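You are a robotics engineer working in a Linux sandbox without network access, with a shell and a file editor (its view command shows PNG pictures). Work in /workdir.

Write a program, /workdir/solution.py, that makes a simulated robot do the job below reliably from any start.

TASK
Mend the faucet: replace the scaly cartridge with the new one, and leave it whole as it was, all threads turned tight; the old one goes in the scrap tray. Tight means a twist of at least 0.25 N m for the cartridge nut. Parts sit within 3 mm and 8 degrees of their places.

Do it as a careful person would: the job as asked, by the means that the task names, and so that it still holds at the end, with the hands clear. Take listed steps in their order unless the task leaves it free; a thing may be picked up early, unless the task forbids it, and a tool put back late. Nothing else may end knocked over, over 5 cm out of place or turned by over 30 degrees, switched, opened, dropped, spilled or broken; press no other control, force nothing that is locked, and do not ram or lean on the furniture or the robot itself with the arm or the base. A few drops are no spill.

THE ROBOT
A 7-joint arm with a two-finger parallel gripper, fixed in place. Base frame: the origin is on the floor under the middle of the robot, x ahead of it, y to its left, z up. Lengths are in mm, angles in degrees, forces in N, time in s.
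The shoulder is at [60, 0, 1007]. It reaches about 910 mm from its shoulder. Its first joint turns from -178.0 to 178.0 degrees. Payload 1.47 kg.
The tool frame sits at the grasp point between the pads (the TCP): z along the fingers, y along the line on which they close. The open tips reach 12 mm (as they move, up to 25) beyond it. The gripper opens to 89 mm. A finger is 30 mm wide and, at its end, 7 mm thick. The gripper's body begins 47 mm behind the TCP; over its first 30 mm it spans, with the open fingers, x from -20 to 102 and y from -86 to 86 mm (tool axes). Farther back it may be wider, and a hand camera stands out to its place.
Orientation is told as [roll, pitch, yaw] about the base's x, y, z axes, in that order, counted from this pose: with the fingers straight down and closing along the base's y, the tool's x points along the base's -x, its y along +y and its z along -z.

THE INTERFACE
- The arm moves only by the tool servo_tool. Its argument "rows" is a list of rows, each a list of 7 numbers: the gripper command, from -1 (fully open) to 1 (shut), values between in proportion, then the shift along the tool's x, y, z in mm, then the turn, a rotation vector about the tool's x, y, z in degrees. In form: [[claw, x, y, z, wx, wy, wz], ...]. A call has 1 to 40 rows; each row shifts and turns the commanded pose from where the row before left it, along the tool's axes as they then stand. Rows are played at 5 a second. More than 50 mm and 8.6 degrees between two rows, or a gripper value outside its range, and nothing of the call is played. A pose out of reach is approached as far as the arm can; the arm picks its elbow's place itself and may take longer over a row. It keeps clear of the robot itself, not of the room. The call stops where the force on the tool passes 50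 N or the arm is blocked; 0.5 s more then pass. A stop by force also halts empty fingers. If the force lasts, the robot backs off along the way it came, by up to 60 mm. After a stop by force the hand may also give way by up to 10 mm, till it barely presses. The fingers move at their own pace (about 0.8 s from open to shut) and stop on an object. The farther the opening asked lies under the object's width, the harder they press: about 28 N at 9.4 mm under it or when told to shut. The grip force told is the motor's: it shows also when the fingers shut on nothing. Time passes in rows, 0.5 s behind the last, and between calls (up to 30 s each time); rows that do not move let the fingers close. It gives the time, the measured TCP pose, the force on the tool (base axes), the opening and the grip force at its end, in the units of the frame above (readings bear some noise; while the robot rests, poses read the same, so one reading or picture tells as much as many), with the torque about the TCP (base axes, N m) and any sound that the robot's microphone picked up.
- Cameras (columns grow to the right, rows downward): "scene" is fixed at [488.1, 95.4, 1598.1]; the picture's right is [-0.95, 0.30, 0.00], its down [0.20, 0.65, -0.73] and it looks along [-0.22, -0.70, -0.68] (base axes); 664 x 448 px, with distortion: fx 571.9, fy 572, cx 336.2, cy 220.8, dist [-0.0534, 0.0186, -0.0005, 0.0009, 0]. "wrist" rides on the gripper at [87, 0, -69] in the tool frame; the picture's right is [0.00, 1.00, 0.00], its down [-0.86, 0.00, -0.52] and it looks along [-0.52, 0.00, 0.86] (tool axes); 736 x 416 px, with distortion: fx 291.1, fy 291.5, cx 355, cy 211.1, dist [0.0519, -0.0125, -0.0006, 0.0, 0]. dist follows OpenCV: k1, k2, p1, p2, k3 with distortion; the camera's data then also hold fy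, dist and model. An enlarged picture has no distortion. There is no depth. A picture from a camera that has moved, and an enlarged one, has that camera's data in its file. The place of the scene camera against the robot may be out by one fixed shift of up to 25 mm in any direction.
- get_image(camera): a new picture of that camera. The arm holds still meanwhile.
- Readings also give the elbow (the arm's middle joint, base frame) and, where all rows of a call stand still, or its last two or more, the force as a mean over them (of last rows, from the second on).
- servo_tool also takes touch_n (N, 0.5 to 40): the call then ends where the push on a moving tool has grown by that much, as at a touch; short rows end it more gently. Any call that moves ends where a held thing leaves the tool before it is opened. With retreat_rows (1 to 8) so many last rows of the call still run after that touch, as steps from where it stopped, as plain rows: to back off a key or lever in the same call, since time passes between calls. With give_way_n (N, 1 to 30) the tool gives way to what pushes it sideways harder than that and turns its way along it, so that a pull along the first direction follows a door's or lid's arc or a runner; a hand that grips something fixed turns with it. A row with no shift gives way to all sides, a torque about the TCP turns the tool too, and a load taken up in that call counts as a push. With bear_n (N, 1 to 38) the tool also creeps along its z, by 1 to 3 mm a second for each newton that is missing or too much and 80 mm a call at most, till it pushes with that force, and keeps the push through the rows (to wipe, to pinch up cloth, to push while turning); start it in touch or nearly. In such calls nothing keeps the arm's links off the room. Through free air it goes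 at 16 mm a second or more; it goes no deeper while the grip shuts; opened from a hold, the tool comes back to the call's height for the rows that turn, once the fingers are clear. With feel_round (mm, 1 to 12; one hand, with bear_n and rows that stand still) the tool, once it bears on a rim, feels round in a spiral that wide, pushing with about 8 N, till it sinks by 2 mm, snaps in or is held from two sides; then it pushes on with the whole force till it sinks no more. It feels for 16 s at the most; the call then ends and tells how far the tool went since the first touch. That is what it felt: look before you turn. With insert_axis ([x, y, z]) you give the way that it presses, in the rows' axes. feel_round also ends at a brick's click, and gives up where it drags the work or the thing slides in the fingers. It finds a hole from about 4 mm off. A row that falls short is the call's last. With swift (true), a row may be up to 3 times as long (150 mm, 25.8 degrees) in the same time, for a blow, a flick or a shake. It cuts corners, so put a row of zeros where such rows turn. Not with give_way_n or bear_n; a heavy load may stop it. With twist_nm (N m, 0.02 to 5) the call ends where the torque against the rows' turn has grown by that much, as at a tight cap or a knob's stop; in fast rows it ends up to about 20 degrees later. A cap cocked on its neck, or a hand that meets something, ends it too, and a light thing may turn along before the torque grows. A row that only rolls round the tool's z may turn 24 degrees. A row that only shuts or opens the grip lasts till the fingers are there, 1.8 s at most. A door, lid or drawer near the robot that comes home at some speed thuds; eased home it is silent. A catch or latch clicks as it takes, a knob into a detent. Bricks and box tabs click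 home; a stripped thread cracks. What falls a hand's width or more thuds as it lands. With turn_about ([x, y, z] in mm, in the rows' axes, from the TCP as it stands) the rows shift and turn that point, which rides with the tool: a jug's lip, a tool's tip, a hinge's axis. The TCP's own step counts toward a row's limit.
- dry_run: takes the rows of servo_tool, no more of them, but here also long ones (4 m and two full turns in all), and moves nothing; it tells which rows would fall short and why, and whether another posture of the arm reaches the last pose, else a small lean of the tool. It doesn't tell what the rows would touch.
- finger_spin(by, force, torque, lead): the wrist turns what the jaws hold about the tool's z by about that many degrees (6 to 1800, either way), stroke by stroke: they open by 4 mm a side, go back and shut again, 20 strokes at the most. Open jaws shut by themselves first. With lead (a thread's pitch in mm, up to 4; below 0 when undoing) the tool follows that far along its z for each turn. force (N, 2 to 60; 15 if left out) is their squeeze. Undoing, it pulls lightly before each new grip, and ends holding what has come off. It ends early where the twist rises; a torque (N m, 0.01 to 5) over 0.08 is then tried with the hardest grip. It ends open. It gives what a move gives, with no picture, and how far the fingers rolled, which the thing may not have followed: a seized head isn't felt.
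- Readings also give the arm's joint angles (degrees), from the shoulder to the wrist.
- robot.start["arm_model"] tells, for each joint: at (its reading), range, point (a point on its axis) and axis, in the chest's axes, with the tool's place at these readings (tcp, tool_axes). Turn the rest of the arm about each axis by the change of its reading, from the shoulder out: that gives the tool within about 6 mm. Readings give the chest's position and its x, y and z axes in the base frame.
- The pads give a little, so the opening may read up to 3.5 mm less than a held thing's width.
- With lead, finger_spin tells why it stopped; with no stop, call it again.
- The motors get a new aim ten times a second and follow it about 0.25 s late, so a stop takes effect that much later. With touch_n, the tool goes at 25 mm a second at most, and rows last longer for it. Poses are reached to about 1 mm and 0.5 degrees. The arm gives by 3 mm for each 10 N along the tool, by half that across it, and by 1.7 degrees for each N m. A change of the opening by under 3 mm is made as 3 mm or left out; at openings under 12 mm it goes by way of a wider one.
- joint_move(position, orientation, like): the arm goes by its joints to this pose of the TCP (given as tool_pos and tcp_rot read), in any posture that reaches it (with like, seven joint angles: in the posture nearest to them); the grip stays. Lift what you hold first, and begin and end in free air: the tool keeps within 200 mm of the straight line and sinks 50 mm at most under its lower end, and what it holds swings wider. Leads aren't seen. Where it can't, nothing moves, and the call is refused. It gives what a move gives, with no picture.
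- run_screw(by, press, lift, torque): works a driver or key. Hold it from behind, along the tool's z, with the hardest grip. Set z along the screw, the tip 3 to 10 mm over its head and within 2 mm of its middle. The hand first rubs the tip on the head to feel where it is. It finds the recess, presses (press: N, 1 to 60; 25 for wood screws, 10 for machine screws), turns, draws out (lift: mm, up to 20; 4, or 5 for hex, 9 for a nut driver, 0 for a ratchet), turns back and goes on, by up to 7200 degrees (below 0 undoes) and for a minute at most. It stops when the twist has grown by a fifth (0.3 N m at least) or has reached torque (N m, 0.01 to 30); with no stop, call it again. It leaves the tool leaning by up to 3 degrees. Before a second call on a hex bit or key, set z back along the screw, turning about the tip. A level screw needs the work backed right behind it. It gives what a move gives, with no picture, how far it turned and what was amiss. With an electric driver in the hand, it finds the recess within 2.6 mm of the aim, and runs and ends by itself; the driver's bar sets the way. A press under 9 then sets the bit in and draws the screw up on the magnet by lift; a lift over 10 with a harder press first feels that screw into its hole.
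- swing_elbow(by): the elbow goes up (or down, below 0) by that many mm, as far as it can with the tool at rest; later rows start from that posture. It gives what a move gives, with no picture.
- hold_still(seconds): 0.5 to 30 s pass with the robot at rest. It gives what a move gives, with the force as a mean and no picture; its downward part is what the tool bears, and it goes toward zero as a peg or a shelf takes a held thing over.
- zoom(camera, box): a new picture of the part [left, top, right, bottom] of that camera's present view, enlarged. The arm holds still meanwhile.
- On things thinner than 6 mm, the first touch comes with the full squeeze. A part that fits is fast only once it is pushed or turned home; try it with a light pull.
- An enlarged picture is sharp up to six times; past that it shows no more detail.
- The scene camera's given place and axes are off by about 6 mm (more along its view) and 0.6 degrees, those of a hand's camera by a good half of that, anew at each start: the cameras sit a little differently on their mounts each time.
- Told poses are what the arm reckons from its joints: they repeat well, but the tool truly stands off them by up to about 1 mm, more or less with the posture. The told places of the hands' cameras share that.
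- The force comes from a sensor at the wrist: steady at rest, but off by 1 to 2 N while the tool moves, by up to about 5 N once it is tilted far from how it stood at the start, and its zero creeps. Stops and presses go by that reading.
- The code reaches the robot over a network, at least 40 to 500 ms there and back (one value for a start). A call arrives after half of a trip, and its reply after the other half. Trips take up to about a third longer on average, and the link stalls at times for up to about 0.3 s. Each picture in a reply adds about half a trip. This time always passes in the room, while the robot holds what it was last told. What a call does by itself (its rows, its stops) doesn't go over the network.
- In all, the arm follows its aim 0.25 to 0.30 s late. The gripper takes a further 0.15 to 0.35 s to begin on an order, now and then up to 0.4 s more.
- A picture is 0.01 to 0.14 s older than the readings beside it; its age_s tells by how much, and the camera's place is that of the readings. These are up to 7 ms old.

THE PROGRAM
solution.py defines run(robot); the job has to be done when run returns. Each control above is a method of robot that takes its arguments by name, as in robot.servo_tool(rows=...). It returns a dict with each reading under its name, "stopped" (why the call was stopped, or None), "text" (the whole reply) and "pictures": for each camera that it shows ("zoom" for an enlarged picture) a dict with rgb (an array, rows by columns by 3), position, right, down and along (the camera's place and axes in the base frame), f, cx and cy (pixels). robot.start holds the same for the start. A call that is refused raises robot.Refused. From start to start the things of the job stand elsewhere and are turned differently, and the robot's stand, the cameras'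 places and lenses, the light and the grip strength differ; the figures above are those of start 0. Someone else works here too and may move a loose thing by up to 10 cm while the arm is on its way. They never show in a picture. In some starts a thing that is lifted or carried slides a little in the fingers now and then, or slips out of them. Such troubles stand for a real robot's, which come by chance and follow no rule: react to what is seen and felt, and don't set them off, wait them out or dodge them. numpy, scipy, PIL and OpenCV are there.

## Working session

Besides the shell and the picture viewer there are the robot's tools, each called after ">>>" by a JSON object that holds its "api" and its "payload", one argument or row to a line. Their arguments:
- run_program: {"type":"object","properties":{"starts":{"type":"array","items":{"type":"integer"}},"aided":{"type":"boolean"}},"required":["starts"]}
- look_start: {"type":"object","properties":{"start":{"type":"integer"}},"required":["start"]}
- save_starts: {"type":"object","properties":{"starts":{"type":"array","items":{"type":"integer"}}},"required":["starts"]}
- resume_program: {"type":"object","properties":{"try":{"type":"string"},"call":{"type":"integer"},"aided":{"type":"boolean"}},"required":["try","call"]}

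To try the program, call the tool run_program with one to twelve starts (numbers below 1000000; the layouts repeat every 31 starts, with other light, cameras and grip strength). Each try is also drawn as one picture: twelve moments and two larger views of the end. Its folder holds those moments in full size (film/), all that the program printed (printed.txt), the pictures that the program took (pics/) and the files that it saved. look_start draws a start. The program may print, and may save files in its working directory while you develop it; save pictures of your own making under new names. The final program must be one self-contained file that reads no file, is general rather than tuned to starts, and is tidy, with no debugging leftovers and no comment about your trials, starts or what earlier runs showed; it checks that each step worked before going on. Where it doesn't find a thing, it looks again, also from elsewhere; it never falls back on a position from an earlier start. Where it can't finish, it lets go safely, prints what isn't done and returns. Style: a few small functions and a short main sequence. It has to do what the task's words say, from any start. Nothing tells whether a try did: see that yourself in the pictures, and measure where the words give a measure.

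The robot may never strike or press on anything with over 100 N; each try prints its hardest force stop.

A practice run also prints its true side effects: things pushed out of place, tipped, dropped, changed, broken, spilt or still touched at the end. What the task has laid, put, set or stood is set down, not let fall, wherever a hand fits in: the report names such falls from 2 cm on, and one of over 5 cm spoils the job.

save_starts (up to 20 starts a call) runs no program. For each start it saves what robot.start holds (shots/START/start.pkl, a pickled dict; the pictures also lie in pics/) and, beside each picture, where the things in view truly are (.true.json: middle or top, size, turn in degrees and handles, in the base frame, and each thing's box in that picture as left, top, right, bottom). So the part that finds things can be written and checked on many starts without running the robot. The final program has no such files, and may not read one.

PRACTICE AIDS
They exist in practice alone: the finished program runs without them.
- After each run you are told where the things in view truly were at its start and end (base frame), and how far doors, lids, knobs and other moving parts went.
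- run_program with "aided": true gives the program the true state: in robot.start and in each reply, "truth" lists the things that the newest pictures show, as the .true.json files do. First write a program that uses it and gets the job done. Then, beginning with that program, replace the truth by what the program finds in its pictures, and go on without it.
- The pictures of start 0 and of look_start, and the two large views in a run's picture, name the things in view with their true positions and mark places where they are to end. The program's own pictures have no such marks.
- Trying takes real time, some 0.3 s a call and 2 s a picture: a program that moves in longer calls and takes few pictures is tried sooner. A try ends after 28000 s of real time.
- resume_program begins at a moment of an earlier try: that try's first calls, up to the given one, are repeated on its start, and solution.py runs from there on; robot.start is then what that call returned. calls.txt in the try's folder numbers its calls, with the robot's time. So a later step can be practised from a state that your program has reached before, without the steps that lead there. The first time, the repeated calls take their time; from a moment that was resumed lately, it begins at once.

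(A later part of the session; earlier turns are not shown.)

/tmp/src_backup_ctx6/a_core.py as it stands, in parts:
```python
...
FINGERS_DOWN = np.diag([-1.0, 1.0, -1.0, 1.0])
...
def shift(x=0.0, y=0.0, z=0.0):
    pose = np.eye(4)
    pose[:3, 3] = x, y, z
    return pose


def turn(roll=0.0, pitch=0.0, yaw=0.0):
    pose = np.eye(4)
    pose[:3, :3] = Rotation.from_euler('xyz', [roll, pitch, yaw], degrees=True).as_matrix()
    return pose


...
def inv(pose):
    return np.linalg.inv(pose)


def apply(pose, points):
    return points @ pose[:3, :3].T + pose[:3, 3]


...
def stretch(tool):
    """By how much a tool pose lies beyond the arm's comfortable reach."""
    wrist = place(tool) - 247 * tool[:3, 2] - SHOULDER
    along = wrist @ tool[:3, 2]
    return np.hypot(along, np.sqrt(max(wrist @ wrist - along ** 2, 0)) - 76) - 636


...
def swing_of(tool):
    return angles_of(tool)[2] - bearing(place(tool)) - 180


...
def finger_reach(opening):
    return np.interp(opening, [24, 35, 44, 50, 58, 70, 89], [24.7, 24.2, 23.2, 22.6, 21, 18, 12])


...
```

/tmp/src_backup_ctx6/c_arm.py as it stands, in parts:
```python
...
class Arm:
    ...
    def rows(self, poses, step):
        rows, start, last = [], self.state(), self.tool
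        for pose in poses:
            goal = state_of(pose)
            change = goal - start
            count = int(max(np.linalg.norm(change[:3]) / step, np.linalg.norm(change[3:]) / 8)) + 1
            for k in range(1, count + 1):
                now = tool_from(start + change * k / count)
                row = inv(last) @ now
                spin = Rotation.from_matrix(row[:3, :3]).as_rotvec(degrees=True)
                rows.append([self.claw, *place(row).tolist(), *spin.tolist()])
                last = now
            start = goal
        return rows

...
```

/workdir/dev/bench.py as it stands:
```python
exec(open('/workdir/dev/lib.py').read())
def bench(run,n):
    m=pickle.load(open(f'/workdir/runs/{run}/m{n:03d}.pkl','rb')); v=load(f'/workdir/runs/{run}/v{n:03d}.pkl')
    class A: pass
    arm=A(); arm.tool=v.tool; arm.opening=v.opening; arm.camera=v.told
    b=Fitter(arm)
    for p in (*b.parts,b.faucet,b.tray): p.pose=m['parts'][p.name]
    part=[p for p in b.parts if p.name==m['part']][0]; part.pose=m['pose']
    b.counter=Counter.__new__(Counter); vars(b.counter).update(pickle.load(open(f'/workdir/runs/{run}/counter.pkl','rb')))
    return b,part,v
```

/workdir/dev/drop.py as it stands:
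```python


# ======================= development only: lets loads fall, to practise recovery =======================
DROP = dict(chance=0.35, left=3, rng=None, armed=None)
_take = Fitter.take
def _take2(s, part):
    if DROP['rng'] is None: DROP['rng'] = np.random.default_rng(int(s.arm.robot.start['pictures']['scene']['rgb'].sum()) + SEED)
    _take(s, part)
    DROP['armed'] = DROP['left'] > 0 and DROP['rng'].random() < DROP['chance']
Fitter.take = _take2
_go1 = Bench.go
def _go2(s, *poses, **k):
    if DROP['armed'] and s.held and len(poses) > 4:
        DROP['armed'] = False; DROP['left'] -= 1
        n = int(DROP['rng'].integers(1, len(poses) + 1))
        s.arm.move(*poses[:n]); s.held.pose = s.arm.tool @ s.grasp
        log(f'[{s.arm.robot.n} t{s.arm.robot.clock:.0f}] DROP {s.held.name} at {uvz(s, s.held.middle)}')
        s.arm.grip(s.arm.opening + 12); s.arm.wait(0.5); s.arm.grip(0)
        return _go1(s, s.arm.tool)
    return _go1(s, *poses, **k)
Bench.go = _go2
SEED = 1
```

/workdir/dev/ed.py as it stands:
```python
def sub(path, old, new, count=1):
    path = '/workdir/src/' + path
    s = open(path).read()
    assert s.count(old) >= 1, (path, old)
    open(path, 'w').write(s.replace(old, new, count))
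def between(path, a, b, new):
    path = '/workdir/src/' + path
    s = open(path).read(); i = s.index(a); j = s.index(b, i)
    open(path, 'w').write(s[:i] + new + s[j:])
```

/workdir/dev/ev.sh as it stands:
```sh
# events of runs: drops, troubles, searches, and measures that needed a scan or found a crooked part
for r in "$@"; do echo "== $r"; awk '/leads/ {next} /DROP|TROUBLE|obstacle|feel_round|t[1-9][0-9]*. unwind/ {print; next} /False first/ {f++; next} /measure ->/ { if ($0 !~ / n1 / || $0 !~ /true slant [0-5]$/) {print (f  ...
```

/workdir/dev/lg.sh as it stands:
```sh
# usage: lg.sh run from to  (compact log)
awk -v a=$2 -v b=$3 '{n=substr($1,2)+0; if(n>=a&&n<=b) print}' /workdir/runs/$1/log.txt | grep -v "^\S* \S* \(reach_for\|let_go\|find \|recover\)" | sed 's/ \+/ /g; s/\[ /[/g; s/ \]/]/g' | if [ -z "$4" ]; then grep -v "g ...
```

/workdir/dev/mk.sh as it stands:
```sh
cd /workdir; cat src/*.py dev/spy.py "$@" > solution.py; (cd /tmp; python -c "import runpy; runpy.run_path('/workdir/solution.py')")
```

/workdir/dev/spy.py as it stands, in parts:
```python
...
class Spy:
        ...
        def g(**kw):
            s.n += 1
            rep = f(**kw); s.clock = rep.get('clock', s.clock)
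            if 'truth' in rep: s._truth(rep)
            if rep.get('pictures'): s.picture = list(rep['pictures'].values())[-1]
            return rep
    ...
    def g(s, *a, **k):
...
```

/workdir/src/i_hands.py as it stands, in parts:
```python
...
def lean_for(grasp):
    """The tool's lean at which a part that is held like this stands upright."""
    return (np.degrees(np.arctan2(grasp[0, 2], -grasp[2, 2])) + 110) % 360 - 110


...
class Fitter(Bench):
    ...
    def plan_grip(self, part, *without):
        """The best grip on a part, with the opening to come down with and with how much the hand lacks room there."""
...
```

```bash
cd /workdir; sh dev/ev.sh 035_start97 | tail; sh dev/lg.sh 035_start97 225 256 all | cut -c1-200; grep -n -i "refus" runs/035_start97/calls.txt | head -3 | cut -c1-200
```

```text
(3 misses) [198] cover ring v198 True first 0.67 best 0.67 n1 [-118.9 1.8 10.3] slant 174.6 yaw 1 | err [-0.7 -1. 1.3] true slant 180
(3 misses) [228] cover ring v228 True first 0.86 best 0.86 n1 [-120.6 1.6 9.2] slant 179.5 yaw 4 | err [-1.8 -2.4 0.1] true slant 180
[234] cover ring v234 True first 0.78 best 0.78 n1 HELD lean 145.7 [-120.5 2.9 18.8] slant 179.8 yaw 4 | err [-1.7 -1.3 -0.2] true slant 180
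[235] cover ring v235 True first 0.77 best 0.77 n1 HELD lean 145.8 [-120.6 3. 18.6] slant 179.8 yaw 4 | err [-1.8 -1.3 -0.5] true slant 180
[237] cover ring v237 True first 0.76 best 0.76 n1 HELD lean 145.7 [-130. 44.8 44.5] slant 90.0 yaw 61 | err [-1.8 -0.1 1.5] true slant 90
(16 misses) [273] cover ring v273 True first 0.40 best 0.68 n43 [-94.5 52.1 26.] slant 89.7 yaw -119 | err [1.1 -1.4 1.] true slant 90
(2 misses) [278] cover ring v278 True first 0.85 best 0.85 n1 [-95.1 52.5 25.2] slant 90.0 yaw -119 | err [0.4 -1.6 0.1] true slant 90
[284] cover ring v284 True first 0.89 best 0.89 n1 HELD lean 68.6 [-92.8 53.2 32.2] slant 90.6 yaw -118 | err [0.5 -1.4 0.2] true slant 90
[285] cover ring v285 True first 0.90 best 0.90 n1 HELD lean 68.8 [-92.8 53.2 32.] slant 90.7 yaw -118 | err [0.5 -1.5 -0.] true slant 90
[292] unwind UNWIND [-86.8, -19.3, 13.0, 128.7, 78.5, 43.9, -93.1]
[225 t520] go -> 2 [-47.2 127.5 494.6] sw 0 err [0.3 0.1 -0.4 0. 0. -0.] F [0.1, 0.6, -0.6] w 88.4 J [-30 -3 -21 67 -1 96 1] 
[226 t528] go -> 17 [-121.3 0.1 63.2] sw -46 err [0.1 0.1 -0.2 -0.2 0. -0.1] F [-0.2, 0.6, -0.4] w 88.4 J [-56 57 -22 48 34 102 32] 
[228 t529] measure -> the cover ring v228 True first 0.86 best 0.86 n1 [-120.6 1.6 9.2] slant 179.5 yaw 4 | err [-1.8 -2.4 0.1] true slant 180
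[228 t529] take the cover ring
[230 t532] go -> 2 [-124.6 -0.3 59.6] sw -58 err [-0.2 -0.5 0.2 -0.1 -0.2 -0.1] F [0.1, 0.6, -0.6] w 64.4 J [-60 58 -20 47 40 103 41] 
[231 t534] go -> 1 [-126. -0.2 31.2] sw -58 err [1. 0.2 -0.3 0.2 0.3 0.3] F [0.1, 0.4, -0.3] w 64.4 J [-59 58 -20 52 40 99 39] 
[232 t536] slide_clear 
[233 t538] go -> 1 [-125.7 -0.1 41.8] sw -58 err [-0.6 -0.1 -0.1 0.1 0.1 -0.] F [0.0, 0.6, -0.5] w 48.0 J [-59 58 -20 51 40 100 40] 
[233 t538] mount 
[234 t538] measure -> the cover ring v234 True first 0.78 best 0.78 n1 HELD lean 145.7 [-120.5 2.9 18.8] slant 179.8 yaw 4 | err [-1.7 -1.3 -0.2] true slant 180
[234 t538] set_aside 
[235 t538] measure -> the cover ring v235 True first 0.77 best 0.77 n1 HELD lean 145.8 [-120.6 3. 18.6] slant 179.8 yaw 4 | err [-1.8 -1.3 -0.5] true slant 180
[236 t544] go -> 14 [-135.2 65.6 51.6] sw 31 err [-1.1 0.9 -0.5 0.1 -0.1 0.1] F [0.0, 0.2, -0.7] w 48.0 J [-76 11 8 132 109 32 -138] 
[237 t544] measure -> the cover ring v237 True first 0.76 best 0.76 n1 HELD lean 145.7 [-130. 44.8 44.5] slant 90.0 yaw 61 | err [-1.8 -0.1 1.5] true slant 90
[238 t546] go -> 1 [-134.3 64.6 41.1] sw 32 err [0.5 -0.9 1.2 0. 0. 0.2] F [-0.1, 0.1, -0.8] w 48.0 J [-75 13 8 131 110 32 -139] 
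[239 t548] go -> 1 [-135.5 65.4 32.6] sw 33 err [5.3 0. -3.3 0.2 0.3 -0.5] F [0.0, 0.1, -0.8] w 47.6 J [-75 14 7 131 111 34 -142] TOUCH 
[241 t551] go -> 2 [-144.8 93.2 92.] sw 35 err [-0.1 0.4 -0.5 -0. -0. -0.] F [-0.1, 0.5, -0.7] w 61.6 J [-76 2 6 137 100 34 -130] 
[242 t555] go -> 12 [-125.3 28.4 91.3] sw 30 err [0.6 0.5 0.1 0. 0. 0.1] F [-0.2, 0.6, -0.6] w 61.6 J [-53 44 -2 62 -8 94 -26] 
[244 t556] measure -> the cover ring v244 False first 0.09 best 0.29 n43 [-129.9 44.6 25.6] slant 89.7 yaw 62 | err [-19.5 -34.1 0.6] true slant 90
[244 t556] leads the cover ring
[244 t556] leads the cover ring
[246 t563] go -> 12 [-122.2 73.9 230.5] sw -0 err [-0.1 -0.3 -0.5 -0. 0. 0.] F [-0.1, 0.3, -0.7] w 88.8 J [-57 -4 -2 114 0 50 0] 
[247 t563] track_faucet -> True [472.09 -428.69 818.95] 44.2
[248 t563] measure -> the cover ring v248 False first 0.19 best 0.31 n43 [-235.2 6. 11.4] slant 5.1 yaw 0 | err [-67.6 -135.5 -13.7] true slant 90
[249 t563] measure -> the cover ring v249 False first 0.25 best 0.29 n43 [-455.2 77.2 25.6] slant 92.4 yaw -121 | err [-275. -237.9 0.5] true slant 90
[250 t563] measure -> the cover ring v250 False first 0.13 best 0.24 n43 [-24.4 -31.6 33.7] slant 7.6 yaw 1 | err [109.7 -15.3 8.6] true slant 90
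[251 t574] go -> 15 [-130.2 45. 230.2] sw 100 err [-0.1 0.1 -0.2 -0. 0.1 -0.1] F [0.0, 0.6, -0.3] w 88.8 J [-64 23 -4 75 21 89 -111] 
[252 t574] track_faucet -> True [469.97 -427.96 818.95] 44.5
[253 t574] measure -> the cover ring v253 False first 0.18 best 0.33 n43 [-236.8 7.6 10.1] slant 169.1 yaw 2 | err [-71.3 -135.4 -14.9] true slant 90
[254 t574] measure -> the cover ring v254 False first 0.15 best 0.33 n43 [-183.4 28.4 24.3] slant 91.7 yaw -25 | err [-47.8 -83.2 -0.7] true slant 90
[255 t574] measure -> the cover ring v255 False first 0.10 best 0.24 n43 [-269.8 29.4 28.1] slant 92.4 yaw -94 | err [-110.1 -143. 3.] true slant 90
[256 t587] go -> 28 [-128.5 43.4 229.3] sw -100 err [-0.7 -0. 0.6 0.3 0.1 -0.1] F [-0.1, 0.5, -0.6] w 88.8 J [-44 23 -10 76 -15 88 107] 
```

```bash
cd /workdir; sh dev/lg.sh 035_start97 285 320 all | cut -c1-200 | head -50; tail -22 runs/035_start97/calls.txt | cut -c1-150
```

```text
[285 t644] measure -> the cover ring v285 True first 0.90 best 0.90 n1 HELD lean 68.8 [-92.8 53.2 32.] slant 90.7 yaw -118 | err [0.5 -1.5 -0.] true slant 90
[286 t650] go -> 13 [-135.9 82.2 45.3] sw 31 err [-0.4 -0.2 0.2 0.1 -0.2 0.] F [0.0, 0.4, -1.1] w 47.6 J [-83 11 11 138 120 43 -152] 
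[287 t650] measure -> the cover ring v287 True first 0.86 best 0.86 n1 HELD lean 68.5 [-131.5 63.5 37.7] slant 3.8 yaw 171 | err [-2.4 -0.1 1.6] true slant 3
[288 t652] go -> 1 [-136.2 82.2 34.5] sw 31 err [0.7 -0. -0.4 -0.3 0.2 0.2] F [0.1, 0.1, -0.8] w 47.6 J [-87 14 14 138 120 44 -154] 
[289 t654] go -> 1 [-136.9 82.8 24.4] sw 32 err [4.8 0.5 -3.1 0.2 0. -0.1] F [-0.1, 0.0, -0.3] w 47.6 J [-87 15 14 137 120 45 -156] TOUCH 
[291 t657] go -> 2 [-136.5 82.9 66.5] sw 32 err [0.2 -0.4 -0. 0.1 -0. -0.] F [-0.1, -0.1, -0.6] w 61.6 J [-86 8 14 138 116 43 -148] 
[292 t660] unwind UNWIND [-86.8, -19.3, 13.0, 128.7, 78.5, 43.9, -93.1]
[293 t662] unwind -> [-59.8, -11.0, -0.1, 96.9, -0.1, 83.9, 0.1] None
[294 t667] go -> 11 [-131. 63.7 64.3] sw 22 err [-0.5 -1.1 0.2 0.2 -0.1 0.] F [-0.3, 0.5, -0.6] w 61.6 J [-57 22 -3 102 0 60 -22] 
[296 t668] measure -> the cover ring v296 True first 0.90 best 0.90 n1 [-131.3 62.6 9.6] slant 0.3 yaw 175 | err [0.4 -1.5 0.5] true slant 0
[296 t668] take the cover ring
[298 t672] go -> 2 [-131.2 62.3 55.5] sw 10 err [0.4 -0.1 -0.5 -0.2 0.3 -0.] F [0.0, 0.3, -0.7] w 64.8 J [-56 20 -5 107 2 52 -11] 
[299 t674] go -> 1 [-131.4 63.5 26.5] sw 10 err [-0.7 0.2 0. 0.3 0.1 -0.] F [0.0, 0.4, -0.4] w 64.8 J [-56 22 -4 109 3 49 -12] 
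[300 t676] slide_clear 
[301 t677] go -> 1 [-131. 63. 36.7] sw 10 err [-0.3 -0.1 -0.2 0. 0. -0.] F [-0.2, 0.3, -1.0] w 48.8 J [-56 22 -5 108 2 50 -11] 
[301 t677] mount 
[302 t677] measure -> the cover ring v302 True first 0.86 best 0.86 n1 HELD lean 0.1 [-131.8 62.9 19.8] slant 0.3 yaw 175 | err [-0.2 -1.8 0.8] true slant 0
[303 t682] go -> 16 [0.2 0.2 204.3] sw 11 err [0. 0.7 0.3 0. -0. 0.1] F [-0.1, 0.4, -0.7] w 48.8 J [-46 24 0 77 0 80 -11] 
[304 t682] track_faucet -> True [469.28 -427.24 818.95] 44.0
[305 t682] measure -> the cover ring v305 True first 0.89 best 0.89 n1 HELD lean 0.2 [2.7 -0.6 187.6] slant 0.1 yaw -171 | err [0.6 -0.7 0.5] true slant 0
[305 t682] measure_faucet -> 0.53 [469.75 -428.27 819.04] 44.0
[306 t684] go -> 1 [0.6 0.2 204.] sw 11 err [-0.4 -0.2 0.4 0.1 -0.1 -0.] F [-0.2, 0.5, -0.7] w 48.8 J [-46 24 0 77 0 80 -11] 
[307 t684] measure -> the cover ring v307 True first 0.89 best 0.89 n1 HELD lean 0.2 [-0.1 0.3 187.1] slant 0.3 yaw -172 | err [0.5 -1.1 0.2] true slant 0
[307 t684] measure_faucet -> 0.55 [469.91 -428.32 819.12] 44.0
[308 t685] go -> 1 [1. -0.7 202.3] sw 11 err [0.7 -0.2 -0.8 -0.3 -0. 0.] F [-0.3, 0.2, -0.8] w 48.8 J [-46 24 0 77 0 79 -11] 
[309 t689] go -> 1 [1. -0.2 159.7] sw 11 err [0.4 -0.2 -8.1 -0.3 -0. 0.] F [0.5, -0.4, -0.2] w 48.8 J [-48 24 3 84 -2 72 -10] TOUCH 
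[311 t692] go -> 2 [0.2 1.2 188.4] sw 11 err [-0.7 0. 0.2 -0. -0. 0.] F [-0.2, 0.5, -0.7] w 62.8 J [-48 23 2 80 -2 77 -10] 
283 656.9 s servo_tool
284 659.8 s servo_tool
285 662.4 s joint_move
286 666.8 s servo_tool
287 668.2 s servo_tool
288 668.2 s zoom
289 670.2 s servo_tool
290 671.6 s servo_tool
291 673.6 s servo_tool
292 675.6 s servo_tool
293 676.7 s servo_tool
294 676.8 s zoom
295 681.8 s servo_tool
296 681.9 s get_image
297 682.7 s zoom
298 684.0 s servo_tool
299 684.0 s zoom
300 685.3 s servo_tool
301 689.2 s servo_tool
302 690.4 s servo_tool
303 692.0 s servo_tool
304 693.4 s servo_tool
```

```bash
cd /workdir; awk '{n=substr($1,2)+0; if(n>=196&&n<=226) print}' runs/035_start97/log.txt | sed 's/ \+/ /g; s/\[ /[/g; s/ \]/]/g' | cut -c1-170
```

```text
[196 t489] go -> 11 [-55.1 31.6 230.6] sw -0 err [0.2 -0.4 -0.6 0.2 -0. -0.] F [0.0, 0.4, -0.8] w 88.4 J [-31 2 -22 108 1 50 -1] 
[197 t489] track_faucet -> True [471.39 -427.98 818.95] 44.5
[198 t489] measure -> the cover ring v198 True first 0.67 best 0.67 n1 [-118.9 1.8 10.3] slant 174.6 yaw 1 | err [-0.7 -1. 1.3] true slant 180
[199 t489] measure -> the cover ring v199 False first 0.29 best 0.47 n43 [0. -0. 149.8] slant 0.0 yaw 44 | err [85.4 81. 140.7] true slant 180
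[200 t489] measure -> the cover ring v200 False first 0.25 best 0.28 n43 [-404.1 45.9 23.9] slant 90.3 yaw -119 | err [-235.1 -169.4 14.9] true slant 180
[201 t489] measure -> the cover ring v201 False first 0.14 best 0.45 n43 [183. -38.6 24.7] slant 92.4 yaw 133 | err [243. 181.7 15.7] true slant 180
[202 t489] recover 
[202 t489] let_go 
[204 t499] go -> 2 [-56.1 44.4 263.] sw 0 err [-0.1 0.3 0.6 0. 0.1 -0.] F [0.0, 0.6, -0.5] w 88.4 J [-30 -1 -22 106 0 55 0] 
[204 t499] find the cover ring
[205 t499] recover 
[205 t499] let_go 
[207 t502] go -> 2 [-54.8 56.6 296.3] sw 0 err [-0.1 -0. -0.6 0. 0.1 -0.] F [0.0, 0.4, -0.6] w 88.4 J [-30 -4 -21 103 -2 60 1] 
[207 t502] find the cover ring
[208 t502] recover 
[208 t502] let_go 
[210 t505] go -> 2 [-53.3 68.6 329.3] sw 0 err [-0. -0.4 -0.2 0. 0. -0.] F [0.0, 0.4, -0.6] w 88.4 J [-30 -6 -21 100 -2 66 2] 
[210 t505] find the cover ring
[211 t505] recover 
[211 t505] let_go 
[213 t508] go -> 2 [-52.4 80. 362.3] sw 0 err [0.6 0.1 0. 0. 0. -0.] F [0.0, 0.4, -0.7] w 88.4 J [-30 -7 -21 95 -3 71 2] 
[213 t508] find the cover ring
[214 t508] recover 
[214 t508] let_go 
[216 t511] go -> 2 [-51. 91.8 395.8] sw 0 err [0.2 -0.2 -0.6 0. 0.1 -0.] F [0.0, 0.2, -0.6] w 88.4 J [-30 -7 -20 90 -3 77 2] 
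[216 t511] find the cover ring
[217 t511] recover 
[217 t511] let_go 
[219 t514] go -> 2 [-49.7 103.8 427.9] sw 0 err [-0.4 -0.1 0.6 0. 0. -0.] F [-0.1, 0.1, -0.5] w 88.4 J [-29 -7 -20 84 -3 82 2] 
[219 t514] find the cover ring
[220 t514] recover 
[220 t514] let_go 
[222 t517] go -> 2 [-48.3 115.8 461.2] sw 0 err [0. -0.1 -0.4 0. 0. -0.] F [0.0, 0.2, -0.8] w 88.4 J [-29 -6 -20 77 -2 89 2] 
[222 t517] find the cover ring
[223 t517] recover 
[223 t517] let_go 
[225 t520] go -> 2 [-47.2 127.5 494.6] sw 0 err [0.3 0.1 -0.4 0. 0. -0.] F [0.1, 0.6, -0.6] w 88.4 J [-30 -3 -21 67 -1 96 1] 
[225 t520] find the cover ring
[226 t528] go -> 17 [-121.3 0.1 63.2] sw -46 err [0.1 0.1 -0.2 -0.2 0. -0.1] F [-0.2, 0.6, -0.4] w 88.4 J [-56 57 -22 48 34 102 32] 
```

```bash
cd /workdir; python - <<'E'
exec(open('dev/ed.py').read())
sub('c_arm.py', '''            count = int(max(np.linalg.norm(change[:3]) / step, np.linalg.norm(change[3:]) / 8)) + 1
''', '''            roll, pitch, yaw = np.abs(change[3:])
            count = int(max(np.linalg.norm(change[:3]) / step, np.hypot(roll + yaw, pitch) / 8)) + 1
''')
E
for r in 89 93 96; do sh dev/ev.sh 035_start$r | grep -v "true slant [0-9]$" | tail -14 | grep -v "obstacle the"; done; grep "nut v" runs/035_start89/log.txt | tail -1; grep "ring v" runs/035_start93/log.txt | tail -1
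```

```text
[180] !! go: the cartridge nut slipped out of the fingers
[190] !! obstacle: there is no room to grip the cartridge nut
[195] !! obstacle: there is no room to grip the cartridge nut
[247] cover ring v247 True first 0.85 best 0.85 n1 [-187.9 -144.2 17.8] slant 17.9 yaw 2 | err [0. -1.6 1.7] true slant 20
[252] cover ring v252 True first 0.86 best 0.86 n1 [-187.7 -144.6 17.6] slant 18.1 yaw 1 | err [0.5 -1.8 1.6] true slant 20
[257] cover ring v257 True first 0.85 best 0.85 n1 [-188. -144.6 17.6] slant 18.2 yaw 1 | err [0.2 -1.9 1.5] true slant 20
[262] cover ring v262 True first 0.86 best 0.86 n1 [-187.8 -144.8 17.8] slant 18.0 yaw 1 | err [0.5 -1.9 1.7] true slant 20
[267] cover ring v267 True first 0.85 best 0.85 n1 [-187.9 -144.6 17.8] slant 18.1 yaw 2 | err [0.3 -1.9 1.7] true slant 20
[272] cover ring v272 True first 0.86 best 0.86 n1 [-188. -144.3 17.8] slant 19.3 yaw 1 | err [0. -1.7 1.8] true slant 20
[277] cover ring v277 True first 0.85 best 0.85 n1 [-187.9 -144.4 17.9] slant 18.2 yaw 2 | err [0.1 -1.8 1.8] true slant 20
(1 misses) [377] handle v377 True first 0.41 best 0.59 n29 [-59.7 -162.3 24.5] slant 74.3 yaw -114 | err [21.5 -194.7 -49.9] true slant 48
[382] !! reach_for: the fingers did not get hold of the handle
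[417] unwind UNWIND [-38.5, 65.6, -19.7, 23.0, 23.7, 28.6, -6.7]
[424] unwind UNWIND [-34.6, 66.1, 16.0, 20.7, 2.4, 33.6, -42.5]
(19 misses) [428] handle v428 True first 0.58 best 0.79 n29 [-384.1 -136.9 22.8] slant 161.3 yaw -42 | err [-190.4 -398.5 -52.4] true slant 48
[431] unwind UNWIND [-50.7, 64.8, -18.4, 22.0, 0.6, 33.7, 41.5]
[476] unwind UNWIND [-43.5, 66.3, 2.6, 22.0, -3.6, 27.6, 1.3]
[483] unwind UNWIND [-35.2, 64.7, 18.0, 22.4, -0.5, 33.3, -41.0]
(27 misses) [487] handle v487 True first 0.45 best 0.71 n29 [-376.9 -144.2 27.7] slant 10.0 yaw -46 | err [-186.4 -396.7 -56.7] true slant 48
[488] handle v488 True first 0.46 best 0.82 n29 [-376. -144. 32.9] slant 171.3 yaw -45 | err [-185.2 -395.4 -44.9] true slant 48
(2 misses) [496] handle v496 True first 0.11 best 0.56 n29 [-348.7 -146.8 25.6] slant 87.6 yaw -44 | err [-163.5 -378.4 -53.1] true slant 48
[501] !! reach_for: the fingers did not get hold of the handle
(13 misses) [531] handle v531 True first 0.55 best 0.61 n29 [-601.2 44.3 21.8] slant 87.2 yaw 135 | err [-523.9 -371.2 -59.9] true slant 48
[585] !! find: the handle was not found
[240 t513]   measure -> the cartridge nut v240 True first 0.92 best 0.92 n1 [  4.5 -84.6  10.9] slant 0.2 yaw 0 | err [-1.7  0.2 -0.9] true slant 0
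[277 t727]   measure -> the cover ring v277 True first 0.85 best 0.85 n1 [-187.9 -144.4   17.9] slant 18.2 yaw 2 | err [ 0.1 -1.8  1.8] true slant 20
```

```bash
cd /workdir; sh dev/mk.sh dev/drop.py; python - <<'E'
exec(open('/workdir/dev/bench.py').read())
import time
for run,n in (('035_start89',240),('035_start93',277)):
    b,part,v=bench(run,n)
    t=time.time(); g=b.plan_grip(part); print(time.time()-t, g.span,g.opening,g.fault,lean_for(inv(g.tool)@part.pose), stretch(g.tool), swing_of(g.tool), (inv(b.faucet.pose)@g.tool).round(1))
    print([ (p.name, None if p.pose is None else apply(inv(b.faucet.pose),p.middle).round()) for p in (*b.parts,b.tray)], part.pose.round(2))
E
```

```text
0.2165052890777588 35.7 52 11.998891306834707 -10.0 -31.116609530762958 -13.723584598515032 [[ -0.2  -1.    0.    4.2]
 [ -1.    0.2   0.2 -85.5]
 [ -0.2  -0.   -1.   51.2]
 [  0.    0.    0.    1. ]]
[('the handle', array([213., -41.,  16.])), ('the cover ring', array([190.,  43.,   9.])), ('the cartridge nut', array([  4., -85.,  11.])), ('the old cartridge', array([-161.,   21.,   45.])), ('the new cartridge', array([ -0.,  -1., 132.])), ('the scrap tray', array([-160.,   21.,   11.]))] [[   1.     -0.01   -0.    496.35]
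 [   0.01    1.     -0.   -448.77]
 [   0.      0.      1.    819.08]
 [   0.      0.      0.      1.  ]]
0.25856685638427734 48.8 57 14.231644825892431 35.0 14.231644825892431 -4.617486583300888 [[  -0.3   -0.9    0.1 -192.1]
 [  -0.9    0.2   -0.4 -142.6]
 [   0.4   -0.2   -0.9   36.6]
 [   0.     0.     0.     1. ]]
[('the handle', array([198.,  -9.,  16.])), ('the cover ring', array([-188., -144.,   18.])), ('the cartridge nut', array([  0.,  -0., 133.])), ('the old cartridge', array([-188.,  -21.,   32.])), ('the new cartridge', array([  0.,  -1., 131.])), ('the scrap tray', array([-235.,   -8.,   11.]))] [[   0.99   -0.06   -0.08  474.78]
 [   0.03    0.95   -0.3  -696.42]
 [   0.1     0.3     0.95  830.42]
 [   0.      0.      0.      1.  ]]
```

```bash
cd /workdir; python - <<'E'
exec(open('dev/ed.py').read())
between('i_hands.py', '''            for yaw in (0, 25, 155''', '''        for yaw in (0, 180) if has_lever''', '''            yaws = (0, 25, 155, 180, 205, 335) if has_lever else range(0, 360, part.period or 15)
            for yaw, aside in product(yaws, [0] if lean else [0, -9, 9]):
                along = part.pose @ end @ turn(0, lean, yaw) @ FINGERS_DOWN
                yield (along @ shift(aside + np.clip(lean / 3, -10, 10), 0, -finger_reach(span)), span, slack,
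                       10 * (has_lever and yaw % 180 > 0) + 6 * abs(aside))
''')
E
sh dev/mk.sh; python - <<'E'
exec(open('/workdir/dev/bench.py').read())
import time
for run,n in (('035_start89',240),):
    b,part,v=bench(run,n)
    t=time.time(); g=b.plan_grip(part); print(time.time()-t, g.span,g.opening,g.fault,lean_for(inv(g.tool)@part.pose), stretch(g.tool), swing_of(g.tool), (inv(b.faucet.pose)@g.tool).round(1))
E
cat dev/mc.py | head -40; timeout 500 python dev/mc.py 1 150 | tail -3
```

```text
0.2646615505218506 35.7 52 0 0.0 -70.08043507715149 -13.590301428636621 [[ -0.2  -1.    0.    2.2]
 [ -1.    0.2  -0.  -93.3]
 [  0.   -0.   -1.   35. ]
 [  0.    0.    0.    1. ]]
exec(open('/workdir/dev/bench.py').read())
rng=np.random.default_rng(int(sys.argv[1])); N=int(sys.argv[2]); bad=0; tot=0
import glob
runs=sorted(glob.glob('/workdir/runs/031*'))
for it in range(N):
    run=runs[rng.integers(len(runs))].split('/')[-1]
    n=int(sorted(glob.glob(f'/workdir/runs/{run}/m*.pkl'))[8][-7:-4]); b,_,v=bench(run,n)
    for p in b.parts: p.pose=None
    part=b.parts[rng.integers(4)]; F=b.faucet.pose
    atts=list(part.lying_attitudes()); roll=part.rests[rng.integers(len(part.rests))] if part.shape.height<50 else 90
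    rest=turn(roll)@shift(*-part.shape.middle); rest=turn(yaw=rng.uniform(0,360))@raised(rest,-part.corners(rest)[:,2].min())
    def hit(pose): 
        pts=apply(pose,part.shape.filling[::5]); return any(s.contains(apply(inv(q),pts),0.3).any() for s,q in b.bodies(part))
    while True:
        uv=np.r_[rng.normal(10,90),rng.normal(0,80),0]; on=-60<uv[0]<110 and abs(uv[1])<60
        pose=shift(*apply(F,uv+UP*28.5*on))@rest
        if not hit(pose) and b.counter.edge[b.counter.cells(place(pose))]>20: break
    if abs(pose[2,2])<0.5 and part is not b.handle or rng.random()<0.4:
        w=unit(np.cross(pose[:3,2],UP)) if abs(pose[2,2])<0.5 and part is not b.handle else turn(yaw=rng.uniform(0,360))[:3,0]
        for k in range(20 if on else 50):
            q=shift(*w*1.5)@pose; c=apply(inv(F),apply(q,part.shape.middle))
            if hit(q) or on and not(-55<c[0]<105 and abs(c[1])<55): break
            pose=q
    part.pose=pose; g=b.plan_grip(part); tot+=1
    if g.fault>=2:
        bad+=1; L=inv(F)@pose
        print(run[-2:],part.name,'at',apply(L,part.shape.middle).round(),'slant',round(slant(pose)),'axis',round(heading(L[:3,2])),'x',round(heading(L[:3,0])),'fault %.0f stretch %.0f'%(g.fault,stretch(g.tool)),'tray',apply(inv(b.tray.pose),part.middle).round())
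print(bad,'of',tot)
62 the cover ring at [-25. -92.   8.] slant 180 axis 17 x 45 fault 19 stretch 19 tray [ 147. -174.    8.]
67 the old cartridge at [44.  8. 46.] slant 90 axis -55 x 35 fault 54 stretch -19 tray [189.  59.  46.]
25 of 150
```

```bash
cd /workdir; cat src/*.py > solution.py; python dev/unused.py; awk 'length>120' solution.py | wc -l; grep -n -i "truth\|pickle\|open(\|spy\|debug\|start [0-9]\|trial" solution.py; python -m pyflakes solution.py 2>/dev/null; tail -c 200 solution.py | cat -A | tail -3; md5sum solution.py
```

```text
long refine 27
unused def run
1444 lines
0
    fitter.arm.move(raised(fitter.arm.tool, 70))$
$
$
69501159f38e35b79edab89422d7cb26  solution.py
```

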